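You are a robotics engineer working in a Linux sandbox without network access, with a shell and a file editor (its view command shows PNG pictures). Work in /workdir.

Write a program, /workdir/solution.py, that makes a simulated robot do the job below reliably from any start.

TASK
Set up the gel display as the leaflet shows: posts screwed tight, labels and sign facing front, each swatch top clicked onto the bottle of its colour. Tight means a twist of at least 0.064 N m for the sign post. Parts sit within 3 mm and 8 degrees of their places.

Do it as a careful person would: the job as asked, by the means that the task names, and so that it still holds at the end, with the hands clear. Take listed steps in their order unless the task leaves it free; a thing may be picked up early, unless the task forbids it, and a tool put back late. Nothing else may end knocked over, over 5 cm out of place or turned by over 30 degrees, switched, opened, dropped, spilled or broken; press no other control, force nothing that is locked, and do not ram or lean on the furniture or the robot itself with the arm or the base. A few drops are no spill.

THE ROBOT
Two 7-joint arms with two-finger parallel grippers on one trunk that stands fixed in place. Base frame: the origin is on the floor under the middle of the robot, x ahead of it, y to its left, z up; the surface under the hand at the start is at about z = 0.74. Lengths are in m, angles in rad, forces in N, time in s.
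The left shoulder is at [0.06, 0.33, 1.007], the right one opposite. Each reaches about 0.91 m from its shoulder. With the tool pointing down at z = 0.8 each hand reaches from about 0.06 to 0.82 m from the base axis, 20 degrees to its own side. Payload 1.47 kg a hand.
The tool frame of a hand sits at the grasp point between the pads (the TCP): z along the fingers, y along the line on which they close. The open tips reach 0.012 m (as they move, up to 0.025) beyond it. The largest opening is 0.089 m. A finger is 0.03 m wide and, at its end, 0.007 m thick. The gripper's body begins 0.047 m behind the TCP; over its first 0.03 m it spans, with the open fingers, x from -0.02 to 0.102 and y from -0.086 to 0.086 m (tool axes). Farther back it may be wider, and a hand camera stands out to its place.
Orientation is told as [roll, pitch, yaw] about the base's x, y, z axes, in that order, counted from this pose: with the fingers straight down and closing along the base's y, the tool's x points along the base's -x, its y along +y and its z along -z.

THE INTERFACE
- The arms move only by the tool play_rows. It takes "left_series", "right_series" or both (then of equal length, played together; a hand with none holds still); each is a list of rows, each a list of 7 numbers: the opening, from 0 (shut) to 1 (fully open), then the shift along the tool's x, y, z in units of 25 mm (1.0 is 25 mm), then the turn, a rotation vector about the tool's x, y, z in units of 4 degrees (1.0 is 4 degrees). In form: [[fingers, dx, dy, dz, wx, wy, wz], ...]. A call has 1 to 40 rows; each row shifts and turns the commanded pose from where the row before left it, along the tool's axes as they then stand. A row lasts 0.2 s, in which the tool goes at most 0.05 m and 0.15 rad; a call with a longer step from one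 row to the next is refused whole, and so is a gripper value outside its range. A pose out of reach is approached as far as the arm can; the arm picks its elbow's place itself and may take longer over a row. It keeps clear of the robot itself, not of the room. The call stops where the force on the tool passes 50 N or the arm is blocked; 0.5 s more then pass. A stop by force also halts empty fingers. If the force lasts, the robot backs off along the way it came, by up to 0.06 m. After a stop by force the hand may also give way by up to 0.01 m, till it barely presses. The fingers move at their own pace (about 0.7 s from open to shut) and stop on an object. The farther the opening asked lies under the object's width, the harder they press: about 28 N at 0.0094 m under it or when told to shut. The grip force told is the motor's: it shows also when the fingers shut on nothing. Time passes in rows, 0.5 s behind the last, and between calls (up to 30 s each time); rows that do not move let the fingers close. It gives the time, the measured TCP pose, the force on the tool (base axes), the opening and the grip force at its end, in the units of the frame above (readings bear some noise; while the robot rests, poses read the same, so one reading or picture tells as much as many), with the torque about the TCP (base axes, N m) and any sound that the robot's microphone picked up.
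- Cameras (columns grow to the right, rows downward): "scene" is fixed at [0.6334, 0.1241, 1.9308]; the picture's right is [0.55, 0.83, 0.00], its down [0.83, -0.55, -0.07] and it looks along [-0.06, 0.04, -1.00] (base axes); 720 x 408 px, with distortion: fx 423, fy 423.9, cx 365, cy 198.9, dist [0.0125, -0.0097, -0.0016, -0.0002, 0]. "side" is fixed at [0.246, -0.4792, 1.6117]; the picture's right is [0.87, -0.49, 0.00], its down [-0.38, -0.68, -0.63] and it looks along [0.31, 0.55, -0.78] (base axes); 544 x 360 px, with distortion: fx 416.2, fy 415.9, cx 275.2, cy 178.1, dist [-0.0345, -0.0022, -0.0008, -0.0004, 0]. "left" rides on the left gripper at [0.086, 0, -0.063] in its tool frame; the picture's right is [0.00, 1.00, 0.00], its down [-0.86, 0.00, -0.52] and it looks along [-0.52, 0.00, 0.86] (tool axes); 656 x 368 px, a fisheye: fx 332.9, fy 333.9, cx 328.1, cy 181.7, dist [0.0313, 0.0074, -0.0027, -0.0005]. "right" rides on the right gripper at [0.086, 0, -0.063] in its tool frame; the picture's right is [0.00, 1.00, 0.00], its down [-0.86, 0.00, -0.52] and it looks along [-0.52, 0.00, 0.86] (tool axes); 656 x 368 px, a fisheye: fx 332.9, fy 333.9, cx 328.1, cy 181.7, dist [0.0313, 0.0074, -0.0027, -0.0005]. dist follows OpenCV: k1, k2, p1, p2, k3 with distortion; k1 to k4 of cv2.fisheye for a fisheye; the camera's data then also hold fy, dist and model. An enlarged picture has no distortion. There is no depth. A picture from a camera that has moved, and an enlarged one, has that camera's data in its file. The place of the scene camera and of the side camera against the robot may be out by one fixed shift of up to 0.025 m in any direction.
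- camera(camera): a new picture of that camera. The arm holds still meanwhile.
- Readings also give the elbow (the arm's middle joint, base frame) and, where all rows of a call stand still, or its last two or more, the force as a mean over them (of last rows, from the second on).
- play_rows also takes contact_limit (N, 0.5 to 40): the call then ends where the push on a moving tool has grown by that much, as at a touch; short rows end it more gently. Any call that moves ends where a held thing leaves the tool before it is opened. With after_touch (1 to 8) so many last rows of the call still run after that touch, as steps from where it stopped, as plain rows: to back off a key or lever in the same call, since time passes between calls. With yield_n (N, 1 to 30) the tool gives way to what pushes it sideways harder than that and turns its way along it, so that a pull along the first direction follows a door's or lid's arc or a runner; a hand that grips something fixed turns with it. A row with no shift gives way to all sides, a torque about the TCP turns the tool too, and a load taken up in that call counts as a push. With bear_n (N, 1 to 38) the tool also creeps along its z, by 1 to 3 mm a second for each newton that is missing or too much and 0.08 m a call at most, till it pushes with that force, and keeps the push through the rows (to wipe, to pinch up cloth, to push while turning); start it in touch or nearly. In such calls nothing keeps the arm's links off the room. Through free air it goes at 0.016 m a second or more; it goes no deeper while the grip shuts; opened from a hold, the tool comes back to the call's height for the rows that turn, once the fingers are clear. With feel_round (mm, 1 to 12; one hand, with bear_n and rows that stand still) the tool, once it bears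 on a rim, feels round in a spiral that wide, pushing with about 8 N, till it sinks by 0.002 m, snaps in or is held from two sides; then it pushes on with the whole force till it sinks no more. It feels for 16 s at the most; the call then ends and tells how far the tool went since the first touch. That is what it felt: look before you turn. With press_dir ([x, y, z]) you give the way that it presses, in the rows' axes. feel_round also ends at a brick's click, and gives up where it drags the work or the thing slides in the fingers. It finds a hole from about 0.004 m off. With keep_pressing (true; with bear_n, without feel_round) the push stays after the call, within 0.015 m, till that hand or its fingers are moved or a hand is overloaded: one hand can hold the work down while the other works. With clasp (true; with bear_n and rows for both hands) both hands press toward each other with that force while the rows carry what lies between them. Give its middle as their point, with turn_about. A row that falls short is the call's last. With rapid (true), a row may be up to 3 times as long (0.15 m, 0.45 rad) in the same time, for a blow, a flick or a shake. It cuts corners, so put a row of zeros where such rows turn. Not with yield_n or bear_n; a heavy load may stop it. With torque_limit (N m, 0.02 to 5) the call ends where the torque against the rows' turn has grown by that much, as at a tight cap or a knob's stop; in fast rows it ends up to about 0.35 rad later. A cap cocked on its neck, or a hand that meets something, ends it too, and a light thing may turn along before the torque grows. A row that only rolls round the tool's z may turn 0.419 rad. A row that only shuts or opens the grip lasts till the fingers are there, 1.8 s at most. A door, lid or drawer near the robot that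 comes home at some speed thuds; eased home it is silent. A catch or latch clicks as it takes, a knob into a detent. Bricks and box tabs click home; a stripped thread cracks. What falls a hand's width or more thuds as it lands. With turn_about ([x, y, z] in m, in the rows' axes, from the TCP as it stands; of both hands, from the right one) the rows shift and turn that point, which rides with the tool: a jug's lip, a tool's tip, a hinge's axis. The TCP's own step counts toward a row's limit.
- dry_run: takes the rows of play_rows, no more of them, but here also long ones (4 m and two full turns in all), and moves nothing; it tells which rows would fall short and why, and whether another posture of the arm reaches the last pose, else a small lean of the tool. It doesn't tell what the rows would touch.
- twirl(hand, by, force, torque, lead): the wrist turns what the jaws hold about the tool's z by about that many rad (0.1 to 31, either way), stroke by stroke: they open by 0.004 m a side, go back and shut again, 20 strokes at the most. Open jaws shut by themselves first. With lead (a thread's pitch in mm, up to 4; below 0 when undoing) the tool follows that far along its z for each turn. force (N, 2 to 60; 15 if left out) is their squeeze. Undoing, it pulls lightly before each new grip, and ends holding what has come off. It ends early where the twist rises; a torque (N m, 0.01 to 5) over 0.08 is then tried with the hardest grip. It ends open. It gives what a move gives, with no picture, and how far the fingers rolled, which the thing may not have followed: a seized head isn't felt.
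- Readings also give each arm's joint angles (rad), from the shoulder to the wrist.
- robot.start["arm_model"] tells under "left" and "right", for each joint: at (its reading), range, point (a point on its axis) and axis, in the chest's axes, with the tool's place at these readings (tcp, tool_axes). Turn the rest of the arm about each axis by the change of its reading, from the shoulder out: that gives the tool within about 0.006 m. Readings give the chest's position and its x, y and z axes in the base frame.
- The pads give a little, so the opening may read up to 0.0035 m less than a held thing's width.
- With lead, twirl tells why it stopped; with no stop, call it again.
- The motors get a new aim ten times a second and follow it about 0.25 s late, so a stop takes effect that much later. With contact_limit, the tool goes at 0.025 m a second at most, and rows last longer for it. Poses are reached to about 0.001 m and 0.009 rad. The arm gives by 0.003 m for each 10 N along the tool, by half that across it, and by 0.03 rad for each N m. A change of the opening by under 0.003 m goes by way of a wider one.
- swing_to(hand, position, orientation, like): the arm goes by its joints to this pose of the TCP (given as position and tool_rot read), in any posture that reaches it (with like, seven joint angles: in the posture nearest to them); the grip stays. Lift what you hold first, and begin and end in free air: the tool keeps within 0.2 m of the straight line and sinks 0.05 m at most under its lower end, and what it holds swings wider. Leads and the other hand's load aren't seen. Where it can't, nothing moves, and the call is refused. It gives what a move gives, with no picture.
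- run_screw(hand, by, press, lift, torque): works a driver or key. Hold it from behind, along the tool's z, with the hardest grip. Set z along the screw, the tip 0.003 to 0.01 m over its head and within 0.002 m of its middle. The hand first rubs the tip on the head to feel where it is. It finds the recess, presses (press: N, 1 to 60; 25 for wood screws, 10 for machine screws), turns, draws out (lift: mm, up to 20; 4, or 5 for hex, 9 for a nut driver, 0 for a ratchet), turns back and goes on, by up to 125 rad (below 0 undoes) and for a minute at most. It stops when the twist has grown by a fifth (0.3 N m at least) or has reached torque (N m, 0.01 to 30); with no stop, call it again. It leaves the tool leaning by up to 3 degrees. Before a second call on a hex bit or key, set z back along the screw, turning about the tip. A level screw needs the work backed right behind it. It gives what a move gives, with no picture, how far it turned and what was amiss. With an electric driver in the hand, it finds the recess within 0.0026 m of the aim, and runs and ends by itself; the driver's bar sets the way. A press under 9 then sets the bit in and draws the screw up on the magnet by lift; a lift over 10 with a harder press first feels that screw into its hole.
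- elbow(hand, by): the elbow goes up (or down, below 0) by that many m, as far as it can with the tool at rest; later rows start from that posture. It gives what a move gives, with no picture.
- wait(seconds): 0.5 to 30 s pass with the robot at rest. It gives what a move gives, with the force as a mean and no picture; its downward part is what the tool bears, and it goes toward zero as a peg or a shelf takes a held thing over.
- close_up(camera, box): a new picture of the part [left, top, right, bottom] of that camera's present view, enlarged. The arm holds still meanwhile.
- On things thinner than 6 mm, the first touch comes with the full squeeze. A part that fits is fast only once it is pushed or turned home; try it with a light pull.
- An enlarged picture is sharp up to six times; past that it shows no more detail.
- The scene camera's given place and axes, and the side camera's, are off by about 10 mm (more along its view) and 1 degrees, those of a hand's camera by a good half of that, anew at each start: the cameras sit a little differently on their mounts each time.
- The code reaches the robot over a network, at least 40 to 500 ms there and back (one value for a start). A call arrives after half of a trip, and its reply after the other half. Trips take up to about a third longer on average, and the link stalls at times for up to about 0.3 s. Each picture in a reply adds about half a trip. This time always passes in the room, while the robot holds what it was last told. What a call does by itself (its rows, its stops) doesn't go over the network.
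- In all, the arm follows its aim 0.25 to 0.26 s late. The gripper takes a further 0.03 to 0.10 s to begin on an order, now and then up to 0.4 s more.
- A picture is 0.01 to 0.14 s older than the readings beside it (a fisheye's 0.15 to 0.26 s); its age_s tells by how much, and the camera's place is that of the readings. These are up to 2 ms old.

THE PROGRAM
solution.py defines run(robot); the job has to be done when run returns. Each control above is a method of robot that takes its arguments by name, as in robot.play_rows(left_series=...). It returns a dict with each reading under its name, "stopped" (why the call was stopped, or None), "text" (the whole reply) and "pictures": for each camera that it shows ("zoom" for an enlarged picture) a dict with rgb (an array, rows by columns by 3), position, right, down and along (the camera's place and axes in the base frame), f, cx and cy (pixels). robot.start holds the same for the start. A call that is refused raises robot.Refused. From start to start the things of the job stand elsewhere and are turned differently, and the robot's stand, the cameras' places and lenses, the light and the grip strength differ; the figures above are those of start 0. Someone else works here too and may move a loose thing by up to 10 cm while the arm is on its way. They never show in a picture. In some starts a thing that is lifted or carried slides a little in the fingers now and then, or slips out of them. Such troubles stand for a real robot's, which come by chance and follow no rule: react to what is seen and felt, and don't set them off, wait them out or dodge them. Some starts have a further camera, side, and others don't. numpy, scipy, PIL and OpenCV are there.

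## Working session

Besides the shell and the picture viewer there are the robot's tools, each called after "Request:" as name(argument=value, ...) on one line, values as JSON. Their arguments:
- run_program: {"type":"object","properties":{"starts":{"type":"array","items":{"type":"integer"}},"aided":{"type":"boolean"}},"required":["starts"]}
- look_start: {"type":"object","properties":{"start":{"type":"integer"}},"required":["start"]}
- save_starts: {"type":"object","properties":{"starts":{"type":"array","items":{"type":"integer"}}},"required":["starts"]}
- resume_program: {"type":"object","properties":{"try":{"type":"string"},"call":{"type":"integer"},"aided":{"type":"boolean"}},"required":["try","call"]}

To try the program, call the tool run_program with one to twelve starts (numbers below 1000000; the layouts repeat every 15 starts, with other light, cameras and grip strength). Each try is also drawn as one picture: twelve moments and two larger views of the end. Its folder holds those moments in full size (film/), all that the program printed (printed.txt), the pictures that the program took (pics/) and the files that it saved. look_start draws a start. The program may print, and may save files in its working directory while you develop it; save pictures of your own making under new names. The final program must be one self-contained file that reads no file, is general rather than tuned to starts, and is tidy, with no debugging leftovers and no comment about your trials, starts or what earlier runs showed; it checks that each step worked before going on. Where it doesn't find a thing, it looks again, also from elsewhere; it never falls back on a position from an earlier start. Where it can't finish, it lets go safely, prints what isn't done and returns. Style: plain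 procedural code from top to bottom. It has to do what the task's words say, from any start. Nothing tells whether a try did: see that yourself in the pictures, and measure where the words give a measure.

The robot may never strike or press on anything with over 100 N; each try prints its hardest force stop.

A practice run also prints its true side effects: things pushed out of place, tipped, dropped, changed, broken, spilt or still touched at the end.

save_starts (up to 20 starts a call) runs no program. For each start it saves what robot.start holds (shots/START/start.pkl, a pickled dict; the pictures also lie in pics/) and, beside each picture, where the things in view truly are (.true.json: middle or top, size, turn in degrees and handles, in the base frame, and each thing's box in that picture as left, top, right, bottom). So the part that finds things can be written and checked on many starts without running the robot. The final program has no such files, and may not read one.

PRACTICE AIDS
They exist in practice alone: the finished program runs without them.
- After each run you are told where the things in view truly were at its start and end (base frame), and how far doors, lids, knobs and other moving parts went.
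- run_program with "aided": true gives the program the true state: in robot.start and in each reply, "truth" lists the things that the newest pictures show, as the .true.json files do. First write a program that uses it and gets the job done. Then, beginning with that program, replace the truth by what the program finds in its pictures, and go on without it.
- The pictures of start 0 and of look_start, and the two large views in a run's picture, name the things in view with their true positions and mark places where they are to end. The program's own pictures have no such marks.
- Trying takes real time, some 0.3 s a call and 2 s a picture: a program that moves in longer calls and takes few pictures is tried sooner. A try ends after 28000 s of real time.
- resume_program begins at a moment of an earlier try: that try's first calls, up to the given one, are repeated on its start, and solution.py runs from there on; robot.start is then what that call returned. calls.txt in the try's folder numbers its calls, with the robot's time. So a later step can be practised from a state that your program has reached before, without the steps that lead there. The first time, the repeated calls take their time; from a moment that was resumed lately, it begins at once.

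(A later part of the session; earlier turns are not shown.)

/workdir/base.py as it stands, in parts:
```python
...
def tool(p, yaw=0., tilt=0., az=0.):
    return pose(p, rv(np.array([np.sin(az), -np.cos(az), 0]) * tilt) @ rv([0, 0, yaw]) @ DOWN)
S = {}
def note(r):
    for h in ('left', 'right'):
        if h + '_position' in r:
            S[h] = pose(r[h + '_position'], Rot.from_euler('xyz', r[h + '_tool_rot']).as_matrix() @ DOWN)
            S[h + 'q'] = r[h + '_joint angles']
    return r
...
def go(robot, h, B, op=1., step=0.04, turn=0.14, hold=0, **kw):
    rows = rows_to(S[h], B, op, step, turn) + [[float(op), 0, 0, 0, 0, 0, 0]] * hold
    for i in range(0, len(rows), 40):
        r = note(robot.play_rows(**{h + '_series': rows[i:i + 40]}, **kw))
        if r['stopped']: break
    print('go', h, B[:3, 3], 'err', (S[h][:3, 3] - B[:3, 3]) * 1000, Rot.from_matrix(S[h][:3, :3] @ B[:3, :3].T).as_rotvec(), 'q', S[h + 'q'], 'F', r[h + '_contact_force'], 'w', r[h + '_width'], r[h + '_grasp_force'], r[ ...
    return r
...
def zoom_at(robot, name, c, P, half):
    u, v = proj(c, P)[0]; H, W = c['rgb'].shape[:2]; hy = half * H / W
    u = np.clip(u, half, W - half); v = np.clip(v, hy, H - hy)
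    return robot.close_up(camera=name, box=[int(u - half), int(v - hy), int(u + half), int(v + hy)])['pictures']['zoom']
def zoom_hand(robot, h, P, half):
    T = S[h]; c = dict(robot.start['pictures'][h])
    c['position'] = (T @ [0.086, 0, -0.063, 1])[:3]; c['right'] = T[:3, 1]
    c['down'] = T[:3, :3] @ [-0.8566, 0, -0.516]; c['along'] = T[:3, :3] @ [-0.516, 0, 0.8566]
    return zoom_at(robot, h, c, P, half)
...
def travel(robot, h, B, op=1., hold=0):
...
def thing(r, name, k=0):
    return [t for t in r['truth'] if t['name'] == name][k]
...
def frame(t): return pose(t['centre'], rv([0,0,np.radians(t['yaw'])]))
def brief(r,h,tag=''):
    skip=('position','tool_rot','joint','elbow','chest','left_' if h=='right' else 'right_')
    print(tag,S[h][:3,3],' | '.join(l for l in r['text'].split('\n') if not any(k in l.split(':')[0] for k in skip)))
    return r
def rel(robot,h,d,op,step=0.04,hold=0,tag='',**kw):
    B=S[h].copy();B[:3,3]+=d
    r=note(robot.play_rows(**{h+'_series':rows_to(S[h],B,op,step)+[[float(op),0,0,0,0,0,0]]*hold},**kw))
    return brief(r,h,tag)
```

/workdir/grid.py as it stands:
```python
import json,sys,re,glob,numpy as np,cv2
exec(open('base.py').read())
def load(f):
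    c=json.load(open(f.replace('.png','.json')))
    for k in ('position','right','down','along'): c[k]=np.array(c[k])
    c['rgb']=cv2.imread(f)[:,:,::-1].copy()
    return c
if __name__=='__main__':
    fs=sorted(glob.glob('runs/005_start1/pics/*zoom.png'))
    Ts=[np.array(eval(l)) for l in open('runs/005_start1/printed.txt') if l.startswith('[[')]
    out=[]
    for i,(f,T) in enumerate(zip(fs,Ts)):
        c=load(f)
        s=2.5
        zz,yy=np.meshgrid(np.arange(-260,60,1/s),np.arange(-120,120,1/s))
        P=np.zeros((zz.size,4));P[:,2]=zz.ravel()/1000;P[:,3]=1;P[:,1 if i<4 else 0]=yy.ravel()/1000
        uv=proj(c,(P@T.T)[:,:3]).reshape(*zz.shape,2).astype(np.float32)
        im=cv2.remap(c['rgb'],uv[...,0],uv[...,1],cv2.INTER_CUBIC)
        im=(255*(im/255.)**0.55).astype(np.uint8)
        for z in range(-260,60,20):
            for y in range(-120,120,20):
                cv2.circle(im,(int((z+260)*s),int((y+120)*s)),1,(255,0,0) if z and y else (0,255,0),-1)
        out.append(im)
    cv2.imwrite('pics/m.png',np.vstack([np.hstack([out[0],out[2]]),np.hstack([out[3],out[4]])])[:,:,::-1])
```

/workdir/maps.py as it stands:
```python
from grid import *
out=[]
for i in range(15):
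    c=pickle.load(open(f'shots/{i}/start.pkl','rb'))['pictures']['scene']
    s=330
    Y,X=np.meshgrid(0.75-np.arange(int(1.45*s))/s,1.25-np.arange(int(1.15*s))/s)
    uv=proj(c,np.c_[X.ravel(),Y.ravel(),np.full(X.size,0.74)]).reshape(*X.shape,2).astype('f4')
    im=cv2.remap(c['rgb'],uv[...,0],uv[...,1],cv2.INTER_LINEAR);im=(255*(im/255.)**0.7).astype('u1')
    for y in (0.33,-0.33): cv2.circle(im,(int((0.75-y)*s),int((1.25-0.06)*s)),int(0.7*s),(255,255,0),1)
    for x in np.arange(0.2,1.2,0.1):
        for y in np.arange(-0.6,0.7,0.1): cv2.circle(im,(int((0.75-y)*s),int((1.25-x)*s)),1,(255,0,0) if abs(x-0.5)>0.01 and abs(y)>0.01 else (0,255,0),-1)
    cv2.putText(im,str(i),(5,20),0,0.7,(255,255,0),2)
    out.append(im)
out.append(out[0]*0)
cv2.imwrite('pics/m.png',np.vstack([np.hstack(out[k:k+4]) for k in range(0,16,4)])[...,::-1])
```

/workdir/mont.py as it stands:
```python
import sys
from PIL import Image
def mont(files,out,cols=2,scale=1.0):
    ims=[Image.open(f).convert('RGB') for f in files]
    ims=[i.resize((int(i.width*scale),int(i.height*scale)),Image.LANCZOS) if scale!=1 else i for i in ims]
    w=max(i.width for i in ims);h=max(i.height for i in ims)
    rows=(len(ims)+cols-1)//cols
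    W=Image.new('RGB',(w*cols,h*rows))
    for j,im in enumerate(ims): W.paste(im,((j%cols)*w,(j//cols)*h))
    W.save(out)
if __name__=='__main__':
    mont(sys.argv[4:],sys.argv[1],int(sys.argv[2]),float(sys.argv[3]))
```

View /workdir/pics/m.png

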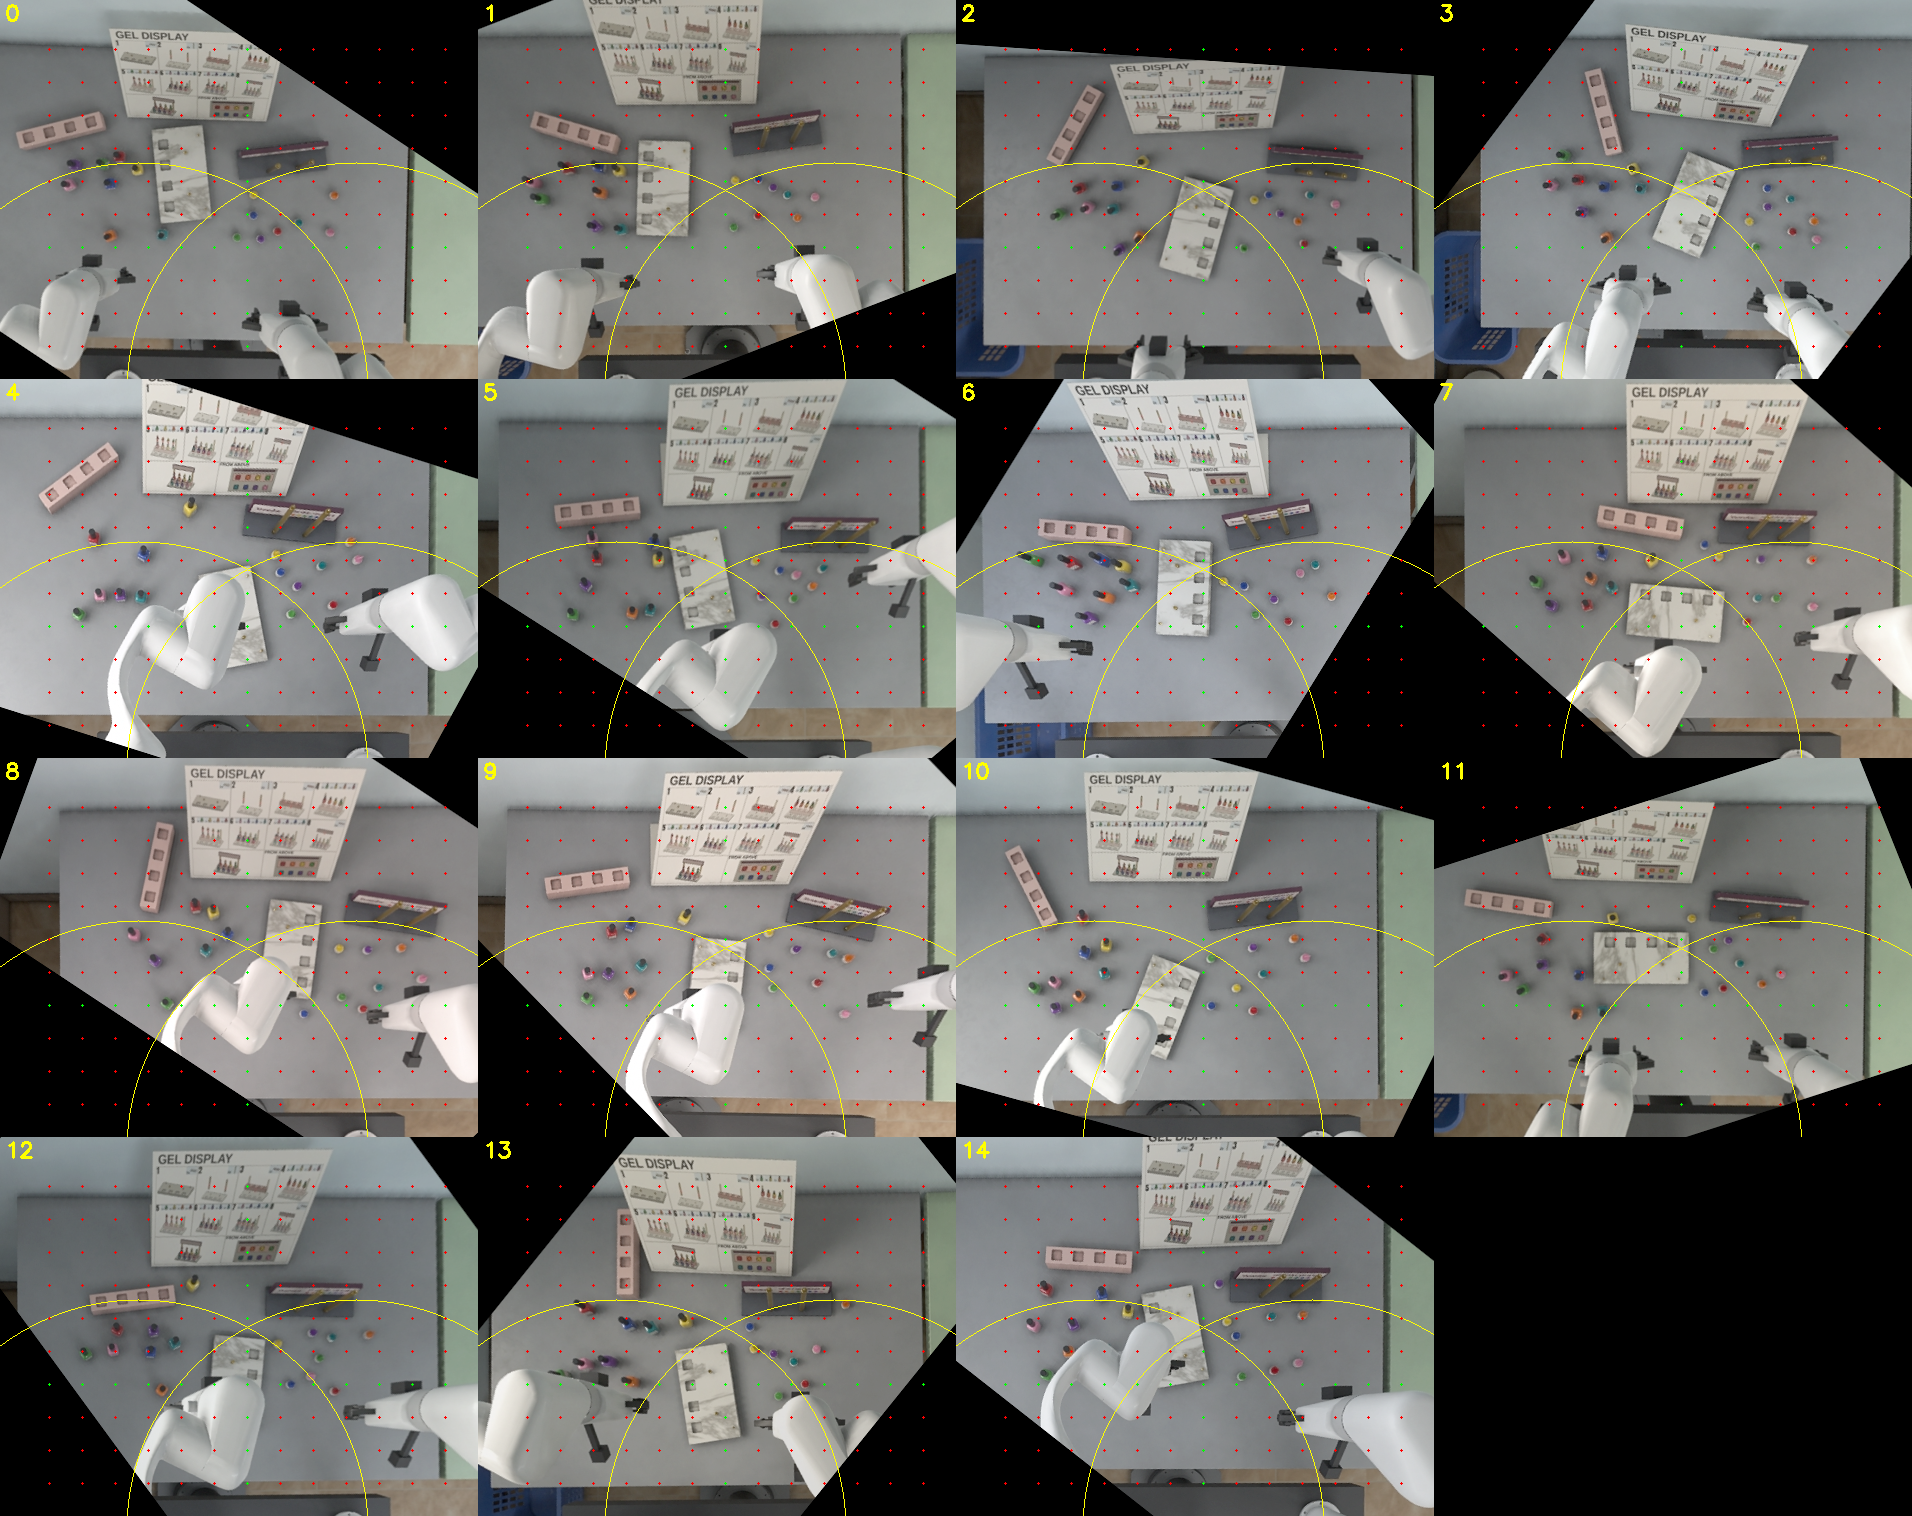

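```bash
cd /workdir
cat > e6.py <<'E'
def run(robot):
    note(robot.start)
    r=robot.start
    P=frame(thing(r,'display plinth'))
    travel(robot,'left',tool([0.35,0.45,1.05],1.5))
    post=np.array([0.739,-0.256,0.885])
    travel(robot,'right',tool(post+[-0.03,0,0.06],-1.57),0.4)
    go(robot,'right',tool(post+[-0.0,0,0.04],-1.57),0.4)
    go(robot,'right',tool(post,-1.57),0.4,0.01)
    rel(robot,'right',[0,0,0],0,hold=3,tag='grip')
    for i in range(4): rel(robot,'right',[0,0,0.004],0,0.002,hold=2,tag='lift')
    zoom_hand(robot,'right',[0.739,-0.256,0.76],60)
    rel(robot,'right',[-0.03,0,0.03],0,hold=2,tag='lift')
    zoom_hand(robot,'right',[0.739,-0.256,0.76],60)
    stud=(P@[-0.108,0.062,0,1])[:3]; stud[2]=0.92
    travel(robot,'right',tool(stud+[0,0,0.02],-1.57),0)
    go(robot,'right',tool(stud,-1.57),0,0.01,hold=1)
    zoom_hand(robot,'right',[stud[0],stud[1],0.78],60)
    zoom_hand(robot,'right',[stud[0],stud[1],0.85],180)
    rel(robot,'right',[0,0,-0.025],0,0.002,contact_limit=3,tag='down')
    zoom_hand(robot,'right',[stud[0],stud[1],0.78],60)
    brief(note(robot.play_rows(right_series=[[0,0,0,0,0,0,0]]*5,bear_n=8,feel_round=3)),'right','feel')
    zoom_hand(robot,'right',[stud[0],stud[1],0.78],60)
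    for i in range(2):
        brief(note(robot.twirl(hand='right',by=25,force=20,torque=0.1,lead=1.0)),'right','twirl')
        zoom_hand(robot,'right',[stud[0],stud[1],0.78],60)
E
cat base.py e6.py > solution.py
```

```text
(no output)
```

Request:
run_program(starts=[13], aided=true)

```text
start 13: the program ran to its end; ended at 119 s after 24 calls; force stops 0; side effects: none; picture: runs/009_start13/film.png
truly, at the start (base frame, m): display plinth middle [0.491, 0.022, 0.757], turned -172.0 degrees; display sign middle [0.795, -0.212, 0.777], turned -91.0 degrees; display riser middle [0.905, 0.254, 0.761], turned -1.0 degrees; red gel bottle middle [0.747, 0.378, 0.776], turned -72.0 degrees; orange gel bottle middle [0.528, 0.246, 0.776], turned -92.0 degrees; yellow gel bottle middle [0.705, 0.085, 0.776], turned 97.0 degrees; green gel bottle middle [0.548, 0.451, 0.776], turned 26.0 degrees; teal gel bottle middle [0.686, 0.186, 0.776], turned -65.0 degrees; blue gel bottle middle [0.697, 0.253, 0.776], turned -67.0 degrees; purple gel bottle middle [0.589, 0.312, 0.776], turned -95.0 degrees; pink gel bottle middle [0.581, 0.382, 0.776], turned -74.0 degrees; sign post middle [0.74, -0.166, 0.829], turned -91.0 degrees; sign post middle [0.739, -0.256, 0.829], turned -91.0 degrees; red swatch top middle [0.517, -0.264, 0.758], turned 30.0 degrees; orange swatch top middle [0.753, -0.388, 0.758], turned -74.0 degrees; yellow swatch top middle [0.623, -0.113, 0.758], turned -163.0 degrees
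truly, at the end (base frame, m): display plinth middle [0.49, 0.021, 0.757], turned -172.0 degrees; display sign middle [0.795, -0.212, 0.777], turned -91.0 degrees; display riser middle [0.905, 0.254, 0.761], turned -1.0 degrees; red gel bottle middle [0.747, 0.378, 0.776], turned -72.0 degrees; orange gel bottle middle [0.528, 0.246, 0.776], turned -92.0 degrees; yellow gel bottle middle [0.705, 0.085, 0.776], turned 97.0 degrees; green gel bottle middle [0.548, 0.451, 0.776], turned 26.0 degrees; teal gel bottle middle [0.686, 0.186, 0.776], turned -65.0 degrees; blue gel bottle middle [0.697, 0.253, 0.776], turned -67.0 degrees; purple gel bottle middle [0.589, 0.312, 0.776], turned -95.0 degrees; pink gel bottle middle [0.581, 0.382, 0.776], turned -74.0 degrees; sign post middle [0.74, -0.166, 0.829], turned -91.0 degrees; sign post middle [0.607, -0.025, 0.842], turned -91.0 degrees; red swatch top middle [0.517, -0.264, 0.758], turned 30.0 degrees; orange swatch top middle [0.753, -0.388, 0.758], turned -74.0 degrees; yellow swatch top middle [0.623, -0.113, 0.758], turned -163.0 degrees
ct_force: [0.5, -0.1, -0.9] | right_mean force: [-0.19, 0.06, -0.44] | right_ft_torque: [0.0, -0.04, -0.02] | right_width: 0.0138 | right_grasp_force: 27.5
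lift [ 0.7369 -0.2581  0.894 ] t: 18.7 | right_contact_force: [0.1, 0.3, -0.7] | right_mean force: [0.22, -0.16, -0.64] | right_ft_torque: [-0.01, 0.05, -0.02] | right_width: 0.0138 | right_grasp_force: 27.5
lift [ 0.7369 -0.2582  0.897 ] t: 20.4 | right_contact_force: [0.1, 0.2, -0.4] | right_mean force: [0.02, -0.22, -0.47] | right_ft_torque: [0.02, -0.01, -0.01] | right_width: 0.0138 | right_grasp_force: 28.2
lift [ 0.7065 -0.2579  0.928 ] t: 22.1 | right_contact_force: [-0.2, -0.5, 0.0] | right_mean force: [-0.53, -0.01, -0.32] | right_ft_torque: [0.0, -0.05, 0.0] | right_width: 0.0138 | right_grasp_force: 27.9
travel right [ 0.6066 -0.0244  0.94  ] phi,r [-1.0617  0.5789] err [ 2.6223  0.3659 -0.2   ] [ 0.     0.002 -0.006] q [1.148, 0.833, -1.049, 1.285, 0.709, 1.407, -1.422] None t 24.7
go right [ 0.6066 -0.0244  0.92  ] err [-0.2777  0.0659  0.2   ] [0.    0.    0.003] q [1.168, 0.836, -1.037, 1.342, 0.712, 1.354, -1.44] F [-0.4, 0.5, -0.4] w 0.0138 27.8 None t 26.0
down [ 0.6054 -0.0243  0.9059] t: 29.1 | right_contact_force: [0.2, -0.4, 1.2] | right_ft_torque: [0.02, 0.01, 0.05] | right_width: 0.0138 | right_grasp_force: 27.8 | stopped in row 10 (right hand): the force on the tool changed by as much as was asked; the commanded pose now lies on the row's line, as far along as the tool got
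feel [ 0.6075 -0.0264  0.8964] t: 41.5 | right_contact_force: [0.3, -0.6, 0.7] | right_mean force: [-0.66, -0.08, 6.83] | right_ft_torque: [0.09, 0.04, -0.01] | right_width: 0.0138 | right_grasp_force: 28.2 | the right tool went since the first touch: [0.0017, -0.0021, -0.0097] | stopped in row 5 (right hand): it sank and bears again, or is held from two sides; the commanded pose is now the measured one
twirl [ 0.6079 -0.0251  0.8947] t: 108.2 | right_contact_force: [-0.4, 0.2, 0.6] | right_mean force: [0.07, -0.05, 0.08] | right_ft_torque: [0.02, -0.01, -0.04] | right_width: 0.0214 | right_grasp_force: 0.1 | fingers rolled: 18.762 | strokes: 8 | stopped: the twist at the wrist rose to the torque asked for
twirl [ 0.6077 -0.0249  0.8947] t: 119.2 | right_contact_force: [0.5, 0.2, -0.1] | right_mean force: [-0.07, 0.04, -0.13] | right_ft_torque: [-0.01, 0.04, -0.02] | right_width: 0.0214 | right_grasp_force: 0.0 | fingers rolled: 0.035 | strokes: 2 | stopped: the twist at the wrist rose to the torque asked for
```

```bash
cd /workdir; R=$(ls -d runs/* | tail -1); head -12 $R/printed.txt | cut -c1-330; python3 mont.py pics/m.png 4 0.7 $R/pics/*zoom.png
```

```text
travel left [0.35 0.45 1.05] phi,r [2.0339 0.3751] err [ 0.9  0.5 -0.4] [-0.001   0.0001 -0.001 ] q [0.136, -0.621, -0.396, 2.311, -0.227, 1.421, -1.798] None t 4.0
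travel right [ 0.709 -0.256  0.945] phi,r [-1.4581  0.6061] err [1.1 0.5 1.6] [0.002 0.002 0.001] q [0.623, 0.899, -0.977, 1.079, 0.712, 1.482, -1.773] None t 7.8
go right [ 0.739 -0.256  0.925] err [1.5 2.1 2.3] [-0.005 -0.003  0.002] q [0.48, 1.026, -0.911, 0.836, 0.737, 1.525, -1.719] F [0.0, 0.0, 0.7] w 0.0362 0.1 None t 9.4
go right [ 0.739 -0.256  0.885] err [-2.6 -1.7 -3.3] [ 0.001 -0.002  0.001] q [0.553, 1.04, -0.937, 1.005, 0.784, 1.408, -1.778] F [0.8, 0.3, -0.2] w 0.0362 0.1 None t 11.9
grip [ 0.7367 -0.2578  0.8821] t: 13.7 | right_contact_force: [1.1, -1.1, 0.0] | right_mean force: [0.45, -0.22, -0.06] | right_ft_torque: [-0.04, -0.1, -0.02] | right_width: 0.0138 | right_grasp_force: 27.9
lift [ 0.7367 -0.2582  0.8853] t: 15.4 | right_contact_force: [0.2, 0.0, -0.9] | right_mean force: [-0.05, 0.09, -0.59] | right_ft_torque: [0.02, -0.02, 0.0] | right_width: 0.0138 | right_grasp_force: 27.7
lift [ 0.737  -0.258   0.8893] t: 17.1 | right_contact_force: [0.5, -0.1, -0.9] | right_mean force: [-0.19, 0.06, -0.44] | right_ft_torque: [0.0, -0.04, -0.02] | right_width: 0.0138 | right_grasp_force: 27.5
lift [ 0.7369 -0.2581  0.894 ] t: 18.7 | right_contact_force: [0.1, 0.3, -0.7] | right_mean force: [0.22, -0.16, -0.64] | right_ft_torque: [-0.01, 0.05, -0.02] | right_width: 0.0138 | right_grasp_force: 27.5
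lift [ 0.7369 -0.2582  0.897 ] t: 20.4 | right_contact_force: [0.1, 0.2, -0.4] | right_mean force: [0.02, -0.22, -0.47] | right_ft_torque: [0.02, -0.01, -0.01] | right_width: 0.0138 | right_grasp_force: 28.2
lift [ 0.7065 -0.2579  0.928 ] t: 22.1 | right_contact_force: [-0.2, -0.5, 0.0] | right_mean force: [-0.53, -0.01, -0.32] | right_ft_torque: [0.0, -0.05, 0.0] | right_width: 0.0138 | right_grasp_force: 27.9
travel right [ 0.6066 -0.0244  0.94  ] phi,r [-1.0617  0.5789] err [ 2.6223  0.3659 -0.2   ] [ 0.     0.002 -0.006] q [1.148, 0.833, -1.049, 1.285, 0.709, 1.407, -1.422] None t 24.7
go right [ 0.6066 -0.0244  0.92  ] err [-0.2777  0.0659  0.2   ] [0.    0.    0.003] q [1.168, 0.836, -1.037, 1.342, 0.712, 1.354, -1.44] F [-0.4, 0.5, -0.4] w 0.0138 27.8 None t 26.0
```

View /workdir/pics/m.png

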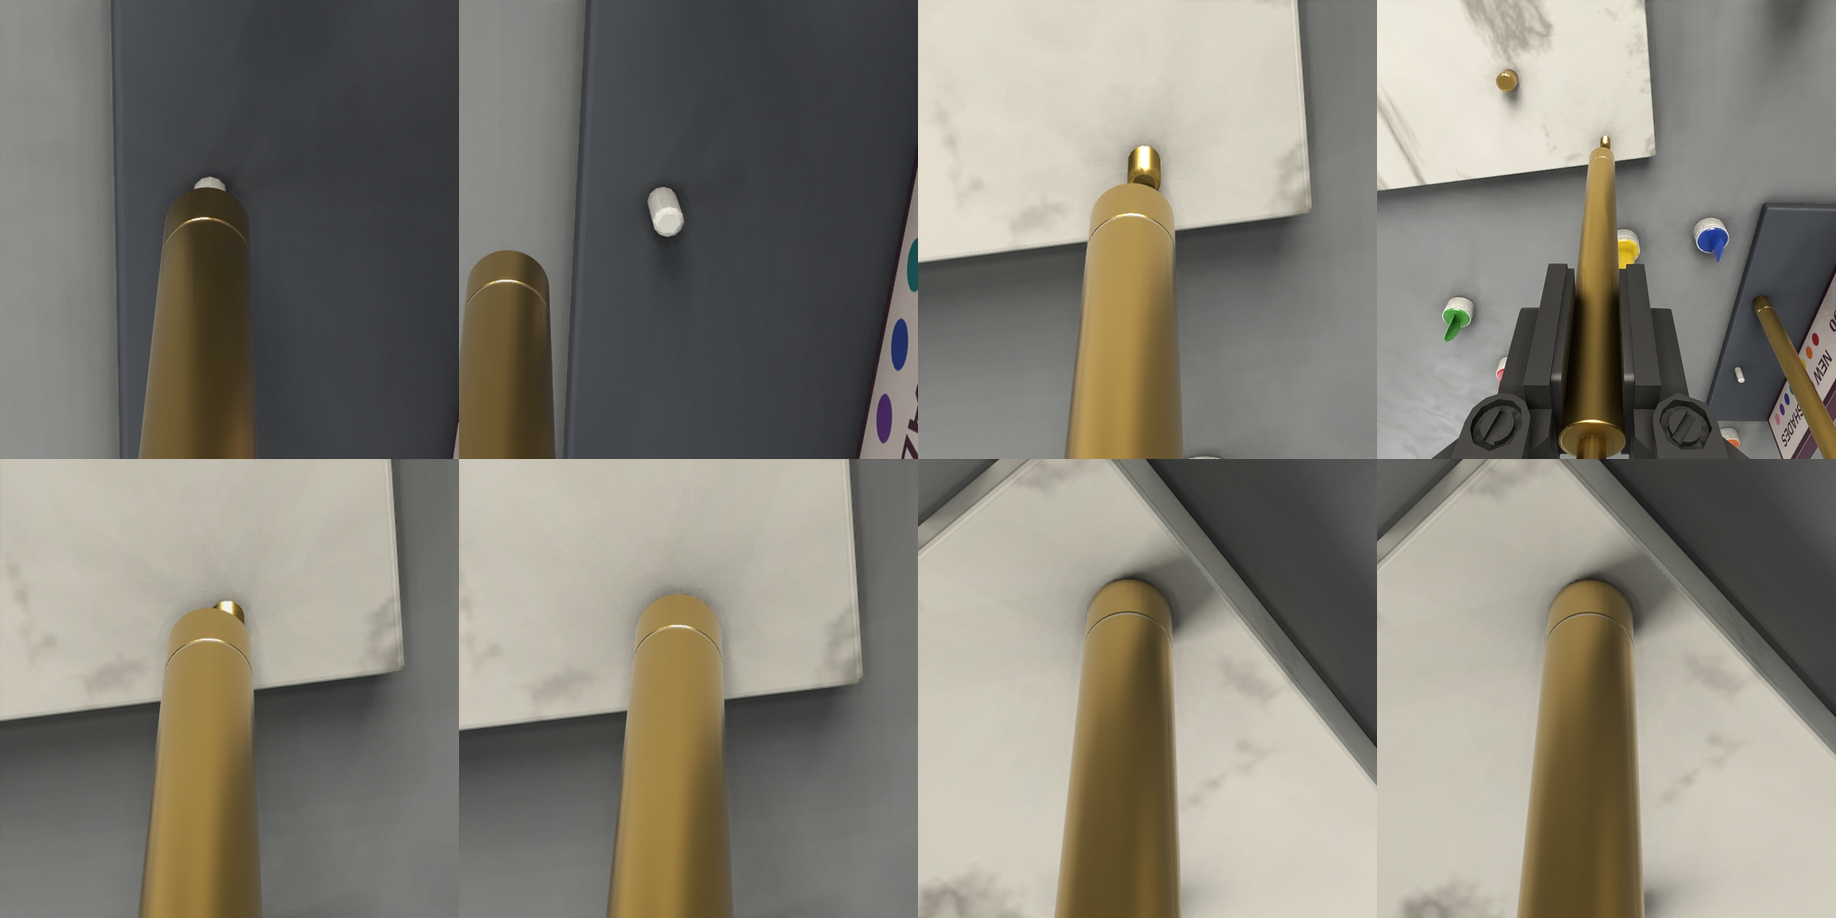

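```bash
cd /workdir
cat > e7.py <<'E'
def run(robot):
    note(robot.start)
    r=robot.start
    P=frame(thing(r,'display plinth'))
    travel(robot,'left',tool([0.35,0.45,1.05],1.5))
    # bottle: orange at (0.528,0.246) yaw -92 -> front pocket
    b=thing(r,'orange gel bottle'); c=np.array(b['centre']); 
    y0=np.radians(b['yaw']-90)+2*np.pi
    travel(robot,'left',tool([c[0],c[1],0.9],y0),0.45)
    go(robot,'left',tool([c[0],c[1],0.8125],y0),0.45,0.02,hold=2)
    rel(robot,'left',[0,0,0],0,hold=3,tag='grip')
    rel(robot,'left',[0,0,0.07],0,hold=3,tag='lift')
    zoom_hand(robot,'left',(S['left']@[0,0,0.04,1])[:3],110)
    p=(P@[0.031,-0.045,0,1])[:3]; y1=np.radians(-172-90)+2*np.pi
    travel(robot,'left',tool([p[0],p[1],0.88],y1),0)
    go(robot,'left',tool([p[0],p[1],0.84],y1),0,0.02,hold=2)
    zoom_hand(robot,'left',(S['left']@[0,0,0.06,1])[:3],90)
    rel(robot,'left',[0,0,-0.025],0,0.002,contact_limit=3,tag='down')
    brief(note(robot.play_rows(left_series=[[0,0,0,0,0,0,0]]*5,bear_n=8,feel_round=2)),'left','feel')
    zoom_hand(robot,'left',(S['left']@[0,0,0.06,1])[:3],90)
    rel(robot,'left',[0,0,0],0.4,hold=3,tag='open')
    rel(robot,'left',[0,0,0.09],0.4,hold=1)
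    travel(robot,'left',tool([0.35,0.45,1.05],1.5))
    b=thing(robot.camera(camera='scene'),'orange gel bottle'); print(b); c=np.array(b['centre'])
    t=np.array([0.517,-0.264,0.758])
    travel(robot,'right',tool([t[0],t[1],0.87],-1.57),0.5)
    go(robot,'right',tool([t[0],t[1],0.769],-1.57),0.5,0.02,hold=2)
    rel(robot,'right',[0,0,0],0,hold=3,tag='grip')
    rel(robot,'right',[0,0,0.13],0,hold=3,tag='lift')
    zoom_hand(robot,'right',(S['right']@[0,0,0.02,1])[:3],80)
    travel(robot,'right',tool([c[0],c[1],0.9],-1.57),0)
    go(robot,'right',tool([c[0],c[1],b['foot_top_z'][1]+0.034],-1.57),0,0.02,hold=2)
    zoom_hand(robot,'right',(S['right']@[0,0,0.04,1])[:3],90)
    rel(robot,'right',[0,0,-0.025],0,0.002,contact_limit=3,tag='down')
    for i in range(7): rel(robot,'right',[0,0,-0.002],0,hold=2,tag='push')
    zoom_hand(robot,'right',(S['right']@[0,0,0.04,1])[:3],90)
    rel(robot,'right',[0,0,0],0.5,hold=3,tag='open')
    rel(robot,'right',[0,0,0.12],0.5,hold=1)
    zoom_hand(robot,'right',[c[0],c[1],0.82],70)
    # sign
    s=np.array([0.795,-0.212,0.81])
    G=tool(s+[0,0,0.0],np.pi/2+np.radians(-1),np.radians(12),0)
E
cat base.py e7.py > solution.py
```

```text
(no output)
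```

Request:
run_program(starts=[13], aided=true)

```text
start 13: the program ran to its end; ended at 62 s after 36 calls; force stops 0; side effects: none; picture: runs/010_start13/film.png
truly, at the start (base frame, m): display plinth middle [0.491, 0.022, 0.757], turned -172.0 degrees; display sign middle [0.795, -0.212, 0.777], turned -91.0 degrees; display riser middle [0.905, 0.254, 0.761], turned -1.0 degrees; red gel bottle middle [0.747, 0.378, 0.776], turned -72.0 degrees; orange gel bottle middle [0.528, 0.246, 0.776], turned -92.0 degrees; yellow gel bottle middle [0.705, 0.085, 0.776], turned 97.0 degrees; green gel bottle middle [0.548, 0.451, 0.776], turned 26.0 degrees; teal gel bottle middle [0.686, 0.186, 0.776], turned -65.0 degrees; blue gel bottle middle [0.697, 0.253, 0.776], turned -67.0 degrees; purple gel bottle middle [0.589, 0.312, 0.776], turned -95.0 degrees; pink gel bottle middle [0.581, 0.382, 0.776], turned -74.0 degrees; sign post middle [0.74, -0.166, 0.829], turned -91.0 degrees; sign post middle [0.739, -0.256, 0.829], turned -91.0 degrees; red swatch top middle [0.517, -0.264, 0.758], turned 30.0 degrees; orange swatch top middle [0.753, -0.388, 0.758], turned -74.0 degrees; yellow swatch top middle [0.623, -0.113, 0.758], turned -163.0 degrees
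truly, at the end (base frame, m): display plinth middle [0.491, 0.022, 0.757], turned -172.0 degrees; display sign middle [0.795, -0.212, 0.777], turned -91.0 degrees; display riser middle [0.905, 0.254, 0.761], turned -1.0 degrees; red gel bottle middle [0.747, 0.378, 0.776], turned -72.0 degrees; orange gel bottle middle [0.454, 0.064, 0.79], turned -172.0 degrees; yellow gel bottle middle [0.705, 0.085, 0.776], turned 97.0 degrees; green gel bottle middle [0.548, 0.451, 0.776], turned 26.0 degrees; teal gel bottle middle [0.686, 0.186, 0.776], turned -65.0 degrees; blue gel bottle middle [0.697, 0.253, 0.776], turned -67.0 degrees; purple gel bottle middle [0.589, 0.312, 0.776], turned -95.0 degrees; pink gel bottle middle [0.581, 0.382, 0.776], turned -74.0 degrees; sign post middle [0.74, -0.166, 0.829], turned -91.0 degrees; sign post middle [0.739, -0.256, 0.829], turned -91.0 degrees; red swatch top middle [0.454, 0.064, 0.834], turned 30.0 degrees; orange swatch top middle [0.753, -0.388, 0.758], turned -74.0 degrees; yellow swatch top middle [0.623, -0.113, 0.758], turned -163.0 degrees
| right_grasp_force: 27.5
travel right [0.453 0.063 0.9  ] phi,r [-0.7862  0.4998] err [0.9 0.4 0.1] [ 0.003  0.005 -0.001] q [1.48, 0.482, -0.822, 1.768, 0.405, 1.07, -1.056] None t 44.4
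go right [0.453 0.063 0.86 ] err [ 0.  -1.1  0.1] [ 0.    -0.001  0.001] q [1.477, 0.539, -0.805, 1.82, 0.459, 0.979, -1.091] F [-1.0, -0.4, 0.4] w 0.0239 28.2 None t 46.1
down [0.4533 0.0628 0.8456] t: 49.1 | right_contact_force: [0.0, 0.5, 0.5] | right_ft_torque: [-0.02, 0.0, -0.02] | right_width: 0.0239 | right_grasp_force: 27.9 | heard: snap | stopped in row 11 (right hand): the force on the tool changed by as much as was asked; the commanded pose now lies on the row's line, as far along as the tool got
push [0.453  0.0629 0.8455] t: 50.3 | right_contact_force: [0.7, -0.5, 3.0] | right_mean force: [-0.24, -0.48, 3.0] | right_ft_torque: [-0.04, -0.08, 0.02] | right_width: 0.0239 | right_grasp_force: 28.0
push [0.4535 0.0632 0.8455] t: 51.6 | right_contact_force: [-1.3, -0.8, 5.9] | right_mean force: [-1.18, -0.62, 5.82] | right_ft_torque: [-0.08, 0.03, 0.0] | right_width: 0.0239 | right_grasp_force: 27.5
push [0.4541 0.0638 0.8454] t: 52.9 | right_contact_force: [-2.8, -1.4, 9.7] | right_mean force: [-2.47, -2.2, 9.19] | right_ft_torque: [-0.13, 0.13, 0.02] | right_width: 0.0239 | right_grasp_force: 27.7
push [0.4544 0.0642 0.8454] t: 54.2 | right_contact_force: [-3.5, -1.8, 13.0] | right_mean force: [-3.26, -2.0, 13.78] | right_ft_torque: [-0.09, 0.13, 0.04] | right_width: 0.0239 | right_grasp_force: 27.6
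push [0.4548 0.0645 0.8452] t: 55.4 | right_contact_force: [-3.5, -2.2, 16.5] | right_mean force: [-3.71, -2.31, 16.58] | right_ft_torque: [-0.07, 0.12, 0.02] | right_width: 0.0239 | right_grasp_force: 27.9
push [0.4551 0.065  0.8454] t: 56.7 | right_contact_force: [-4.4, -3.1, 19.6] | right_mean force: [-4.2, -2.92, 19.33] | right_ft_torque: [-0.07, 0.13, -0.02] | right_width: 0.0239 | right_grasp_force: 27.3
push [0.4552 0.0655 0.8446] t: 57.9 | right_contact_force: [-5.0, -3.1, 21.4] | right_mean force: [-4.21, -2.47, 22.27] | right_ft_torque: [-0.05, 0.14, 0.0] | right_width: 0.0239 | right_grasp_force: 28.4
open [0.4549 0.0656 0.8448] t: 60.6 | right_contact_force: [-0.9, 0.0, 0.1] | right_mean force: [-0.22, 0.08, 0.03] | right_ft_torque: [-0.02, -0.02, 0.01] | right_width: 0.044 | right_grasp_force: 0.1
 [0.4544 0.065  0.9504] t: 62.1 | right_contact_force: [-0.5, -0.1, 0.5] | right_ft_torque: [-0.01, 0.01, -0.01] | right_width: 0.044 | right_grasp_force: 0.1
```

```bash
cd /workdir; R=$(ls -d runs/* | tail -1); sed -e 's/right_//g;s/left_//g;s/ft_torque[^|]*|//' $R/printed.txt | grep -v "^travel" | head -20| cut -c1-300; python3 mont.py pics/m.png 4 0.7 $R/pics/*zoom.png
```

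```text
go left [0.528  0.246  0.8125] err [-0.5  0.1  0.6] [-0.0021 -0.0029 -0.0017] q [0.169, 0.25, 0.007, 2.215, 0.0, 0.674, 0.14] F [-0.7, -0.7, 0.0] w 0.04 0.2 None t 11.2
grip [0.5276 0.2461 0.8133] t: 12.8 | contact_force: [0.0, 0.1, 0.8] | mean force: [0.0, 0.26, 0.34] |  width: 0.0179 | grasp_force: 28.4
lift [0.5297 0.2449 0.8823] t: 14.5 | contact_force: [1.7, 0.4, -1.0] | mean force: [-0.33, -0.1, 0.1] |  width: 0.0179 | grasp_force: 28.1
go left [0.454  0.0622 0.84  ] err [-0.3389  0.2523 -1.1   ] [ 0.0003 -0.002   0.0036] q [0.342, 0.206, 0.26, 2.192, -0.08, 0.749, -0.773] F [0.2, 0.1, -0.9] w 0.0179 27.7 None t 19.2
down [0.4541 0.0621 0.8341] t: 21.0 | contact_force: [0.7, 0.5, 0.1] |  width: 0.0179 | grasp_force: 27.8 | stopped in row 5 (left hand): the force on the tool changed by as much as was asked; the commanded pose now lies on the row's line, as far along as the tool got
feel [0.4527 0.0627 0.8272] t: 23.9 | contact_force: [-0.7, 0.5, -0.7] | mean force: [-0.79, 1.94, 5.43] |  width: 0.0179 | grasp_force: 28.1 | the left tool went since the first touch: [-0.0016, 0.001, -0.007] | stopped in row 5 (left hand): it sank and bears again, or is held from two sides; the c
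open [0.4528 0.0627 0.8272] t: 25.8 | contact_force: [0.2, -0.1, -0.3] | mean force: [0.19, 0.01, 0.1] |  width: 0.0358 | grasp_force: 0.1
 [0.452  0.0626 0.918 ] t: 27.2 | contact_force: [0.1, 0.5, 0.0] |  width: 0.0358 | grasp_force: 0.0
{'name': 'orange gel bottle', 'centre': [0.453, 0.063, 0.79], 'size': [0.03, 0.03, 0.072], 'yaw': -172.0, 'tilt': 0, 'foot_top_z': [0.754, 0.826]}
go right [ 0.517 -0.264  0.769] err [0.1 0.5 0.4] [-0.005 -0.004 -0.002] q [0.974, 0.471, -0.815, 2.25, 0.579, 0.637, -1.834] F [-0.2, 0.3, -0.2] w 0.0446 0.0 None t 37.4
grip [ 0.5169 -0.2637  0.7693] t: 39.3 | contact_force: [0.2, 0.3, 0.2] | mean force: [0.12, 0.19, -0.11] |  width: 0.0239 | grasp_force: 27.7
lift [ 0.5179 -0.2654  0.8993] t: 41.3 | contact_force: [-0.4, 0.2, 0.6] | mean force: [-0.32, -0.13, 0.41] |  width: 0.0239 | grasp_force: 27.5
go right [0.453 0.063 0.86 ] err [ 0.  -1.1  0.1] [ 0.    -0.001  0.001] q [1.477, 0.539, -0.805, 1.82, 0.459, 0.979, -1.091] F [-1.0, -0.4, 0.4] w 0.0239 28.2 None t 46.1
down [0.4533 0.0628 0.8456] t: 49.1 | contact_force: [0.0, 0.5, 0.5] |  width: 0.0239 | grasp_force: 27.9 | heard: snap | stopped in row 11 (right hand): the force on the tool changed by as much as was asked; the commanded pose now lies on the row's line, as far along as the tool got
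push [0.453  0.0629 0.8455] t: 50.3 | contact_force: [0.7, -0.5, 3.0] | mean force: [-0.24, -0.48, 3.0] |  width: 0.0239 | grasp_force: 28.0
push [0.4535 0.0632 0.8455] t: 51.6 | contact_force: [-1.3, -0.8, 5.9] | mean force: [-1.18, -0.62, 5.82] |  width: 0.0239 | grasp_force: 27.5
push [0.4541 0.0638 0.8454] t: 52.9 | contact_force: [-2.8, -1.4, 9.7] | mean force: [-2.47, -2.2, 9.19] |  width: 0.0239 | grasp_force: 27.7
push [0.4544 0.0642 0.8454] t: 54.2 | contact_force: [-3.5, -1.8, 13.0] | mean force: [-3.26, -2.0, 13.78] |  width: 0.0239 | grasp_force: 27.6
push [0.4548 0.0645 0.8452] t: 55.4 | contact_force: [-3.5, -2.2, 16.5] | mean force: [-3.71, -2.31, 16.58] |  width: 0.0239 | grasp_force: 27.9
push [0.4551 0.065  0.8454] t: 56.7 | contact_force: [-4.4, -3.1, 19.6] | mean force: [-4.2, -2.92, 19.33] |  width: 0.0239 | grasp_force: 27.3
```

View /workdir/pics/m.png

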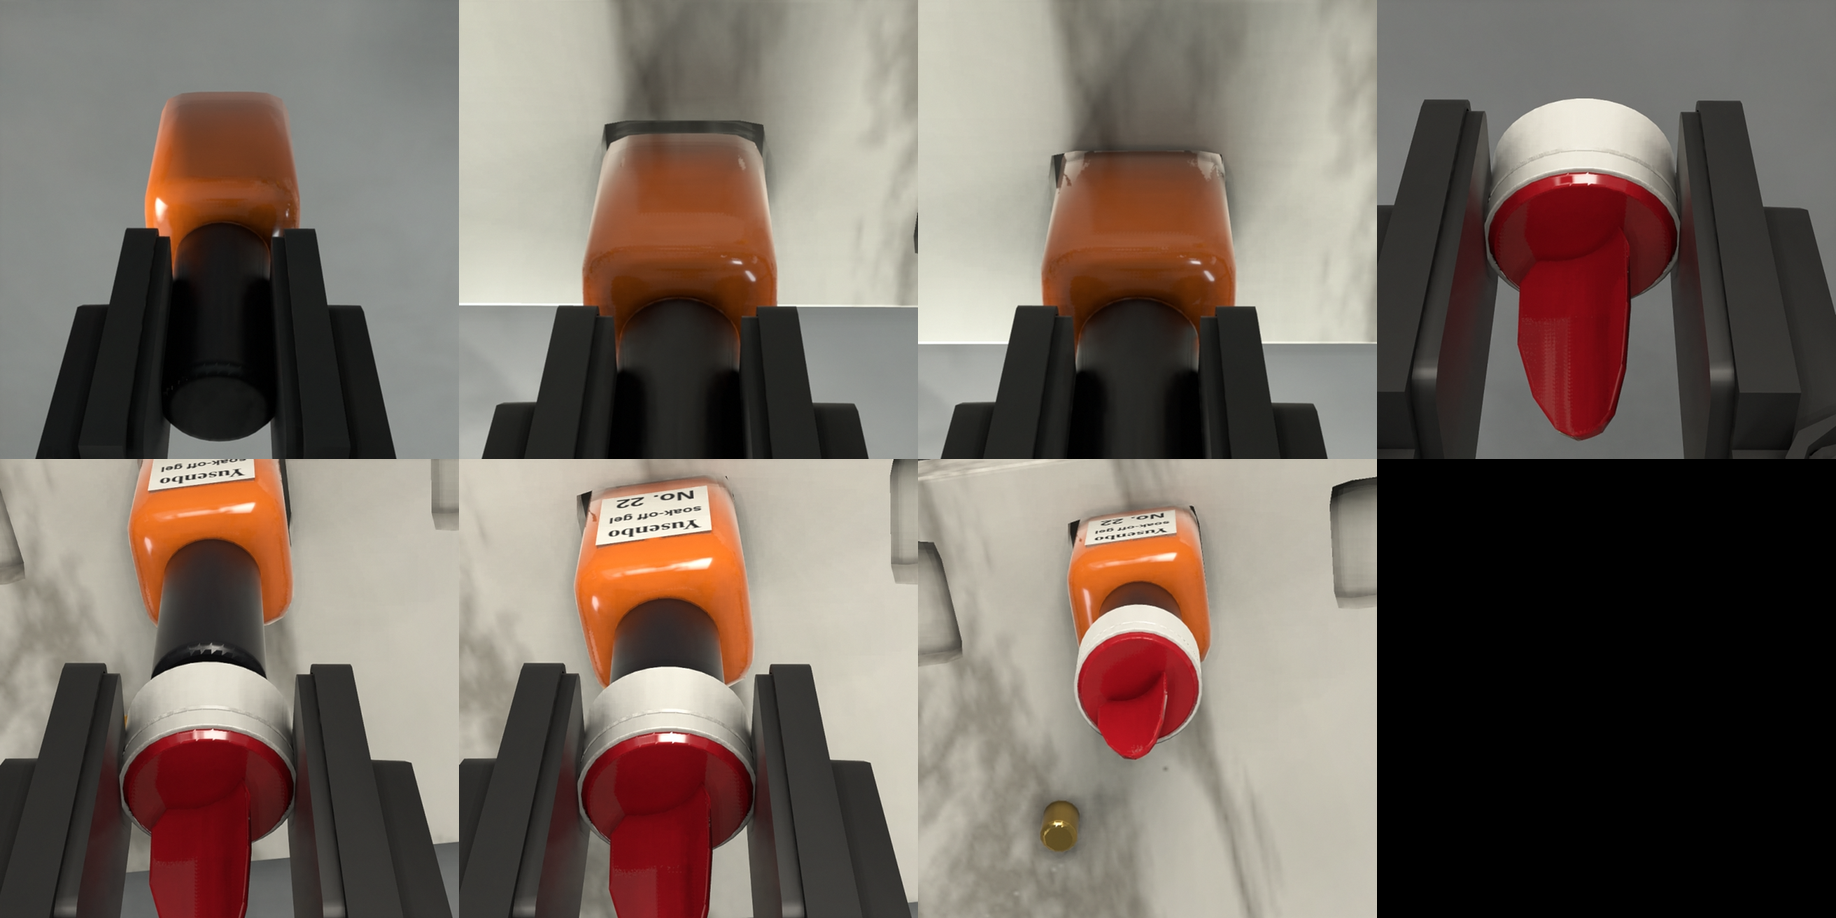

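```bash
cd /workdir
cat > e8.py <<'E'
def run(robot):
    note(robot.start)
    r=robot.start
    P=frame(thing(r,'display plinth'))
    travel(robot,'left',tool([0.35,0.45,1.05],1.5))
    for post,sx in (([0.739,-0.256,0.885],-1),([0.74,-0.166,0.885],1)):
        post=np.array(post)
        travel(robot,'right',tool(post+[-0.03,0,0.12],-1.57),0.4)
        go(robot,'right',tool(post+[-0.0,0,0.04],-1.57),0.4,hold=2)
        go(robot,'right',tool(post,-1.57),0.4,0.01,hold=2)
        rel(robot,'right',[0,0,0],0,hold=1,tag='grip')
        rel(robot,'right',[0,0,0.02],0,hold=1,tag='lift')
        rel(robot,'right',[-0.05,0,0.07],0,hold=2,tag='lift')
        stud=(P@[sx*0.108,0.062,0,1])[:3]; stud[2]=0.92
        travel(robot,'right',tool(stud+[0,0,0.04],-1.57),0,hold=2)
        go(robot,'right',tool(stud,-1.57),0,0.01,hold=2)
        rel(robot,'right',[0,0,-0.03],0,0.002,contact_limit=3,tag='down')
        brief(note(robot.play_rows(right_series=[[0,0,0,0,0,0,0]]*5,bear_n=8,feel_round=3)),'right','feel')
        brief(note(robot.twirl(hand='right',by=25,force=20,torque=0.1,lead=1.0)),'right','twirl')
        rel(robot,'right',[0,0,0.12],0.4,hold=1,tag='up')
    s=np.array([0.795,-0.212,0.805])
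    G=tool(s,-np.pi/2+np.radians(-1),np.radians(10),0)
    A=G.copy();A[:3,3]+=[-0.02,0,0.1]
    travel(robot,'right',A,0.5,hold=2)
    go(robot,'right',G,0.5,0.02,hold=2)
    rel(robot,'right',[0,0,0],0,hold=3,tag='grip')
    for i in range(4): rel(robot,'right',[0,0,0.004],0,0.002,hold=2,tag='lift')
    rel(robot,'right',[-0.08,0,0.08],0,hold=2,tag='lift')
    robot.camera(camera='right')
    zoom_at(robot,'scene',robot.start['pictures']['scene'],[0.78,-0.21,0.76],70)
    print(thing(robot.camera(camera='scene'),'display sign'))
E
cat base.py e8.py > solution.py
```

```text
(no output)
```

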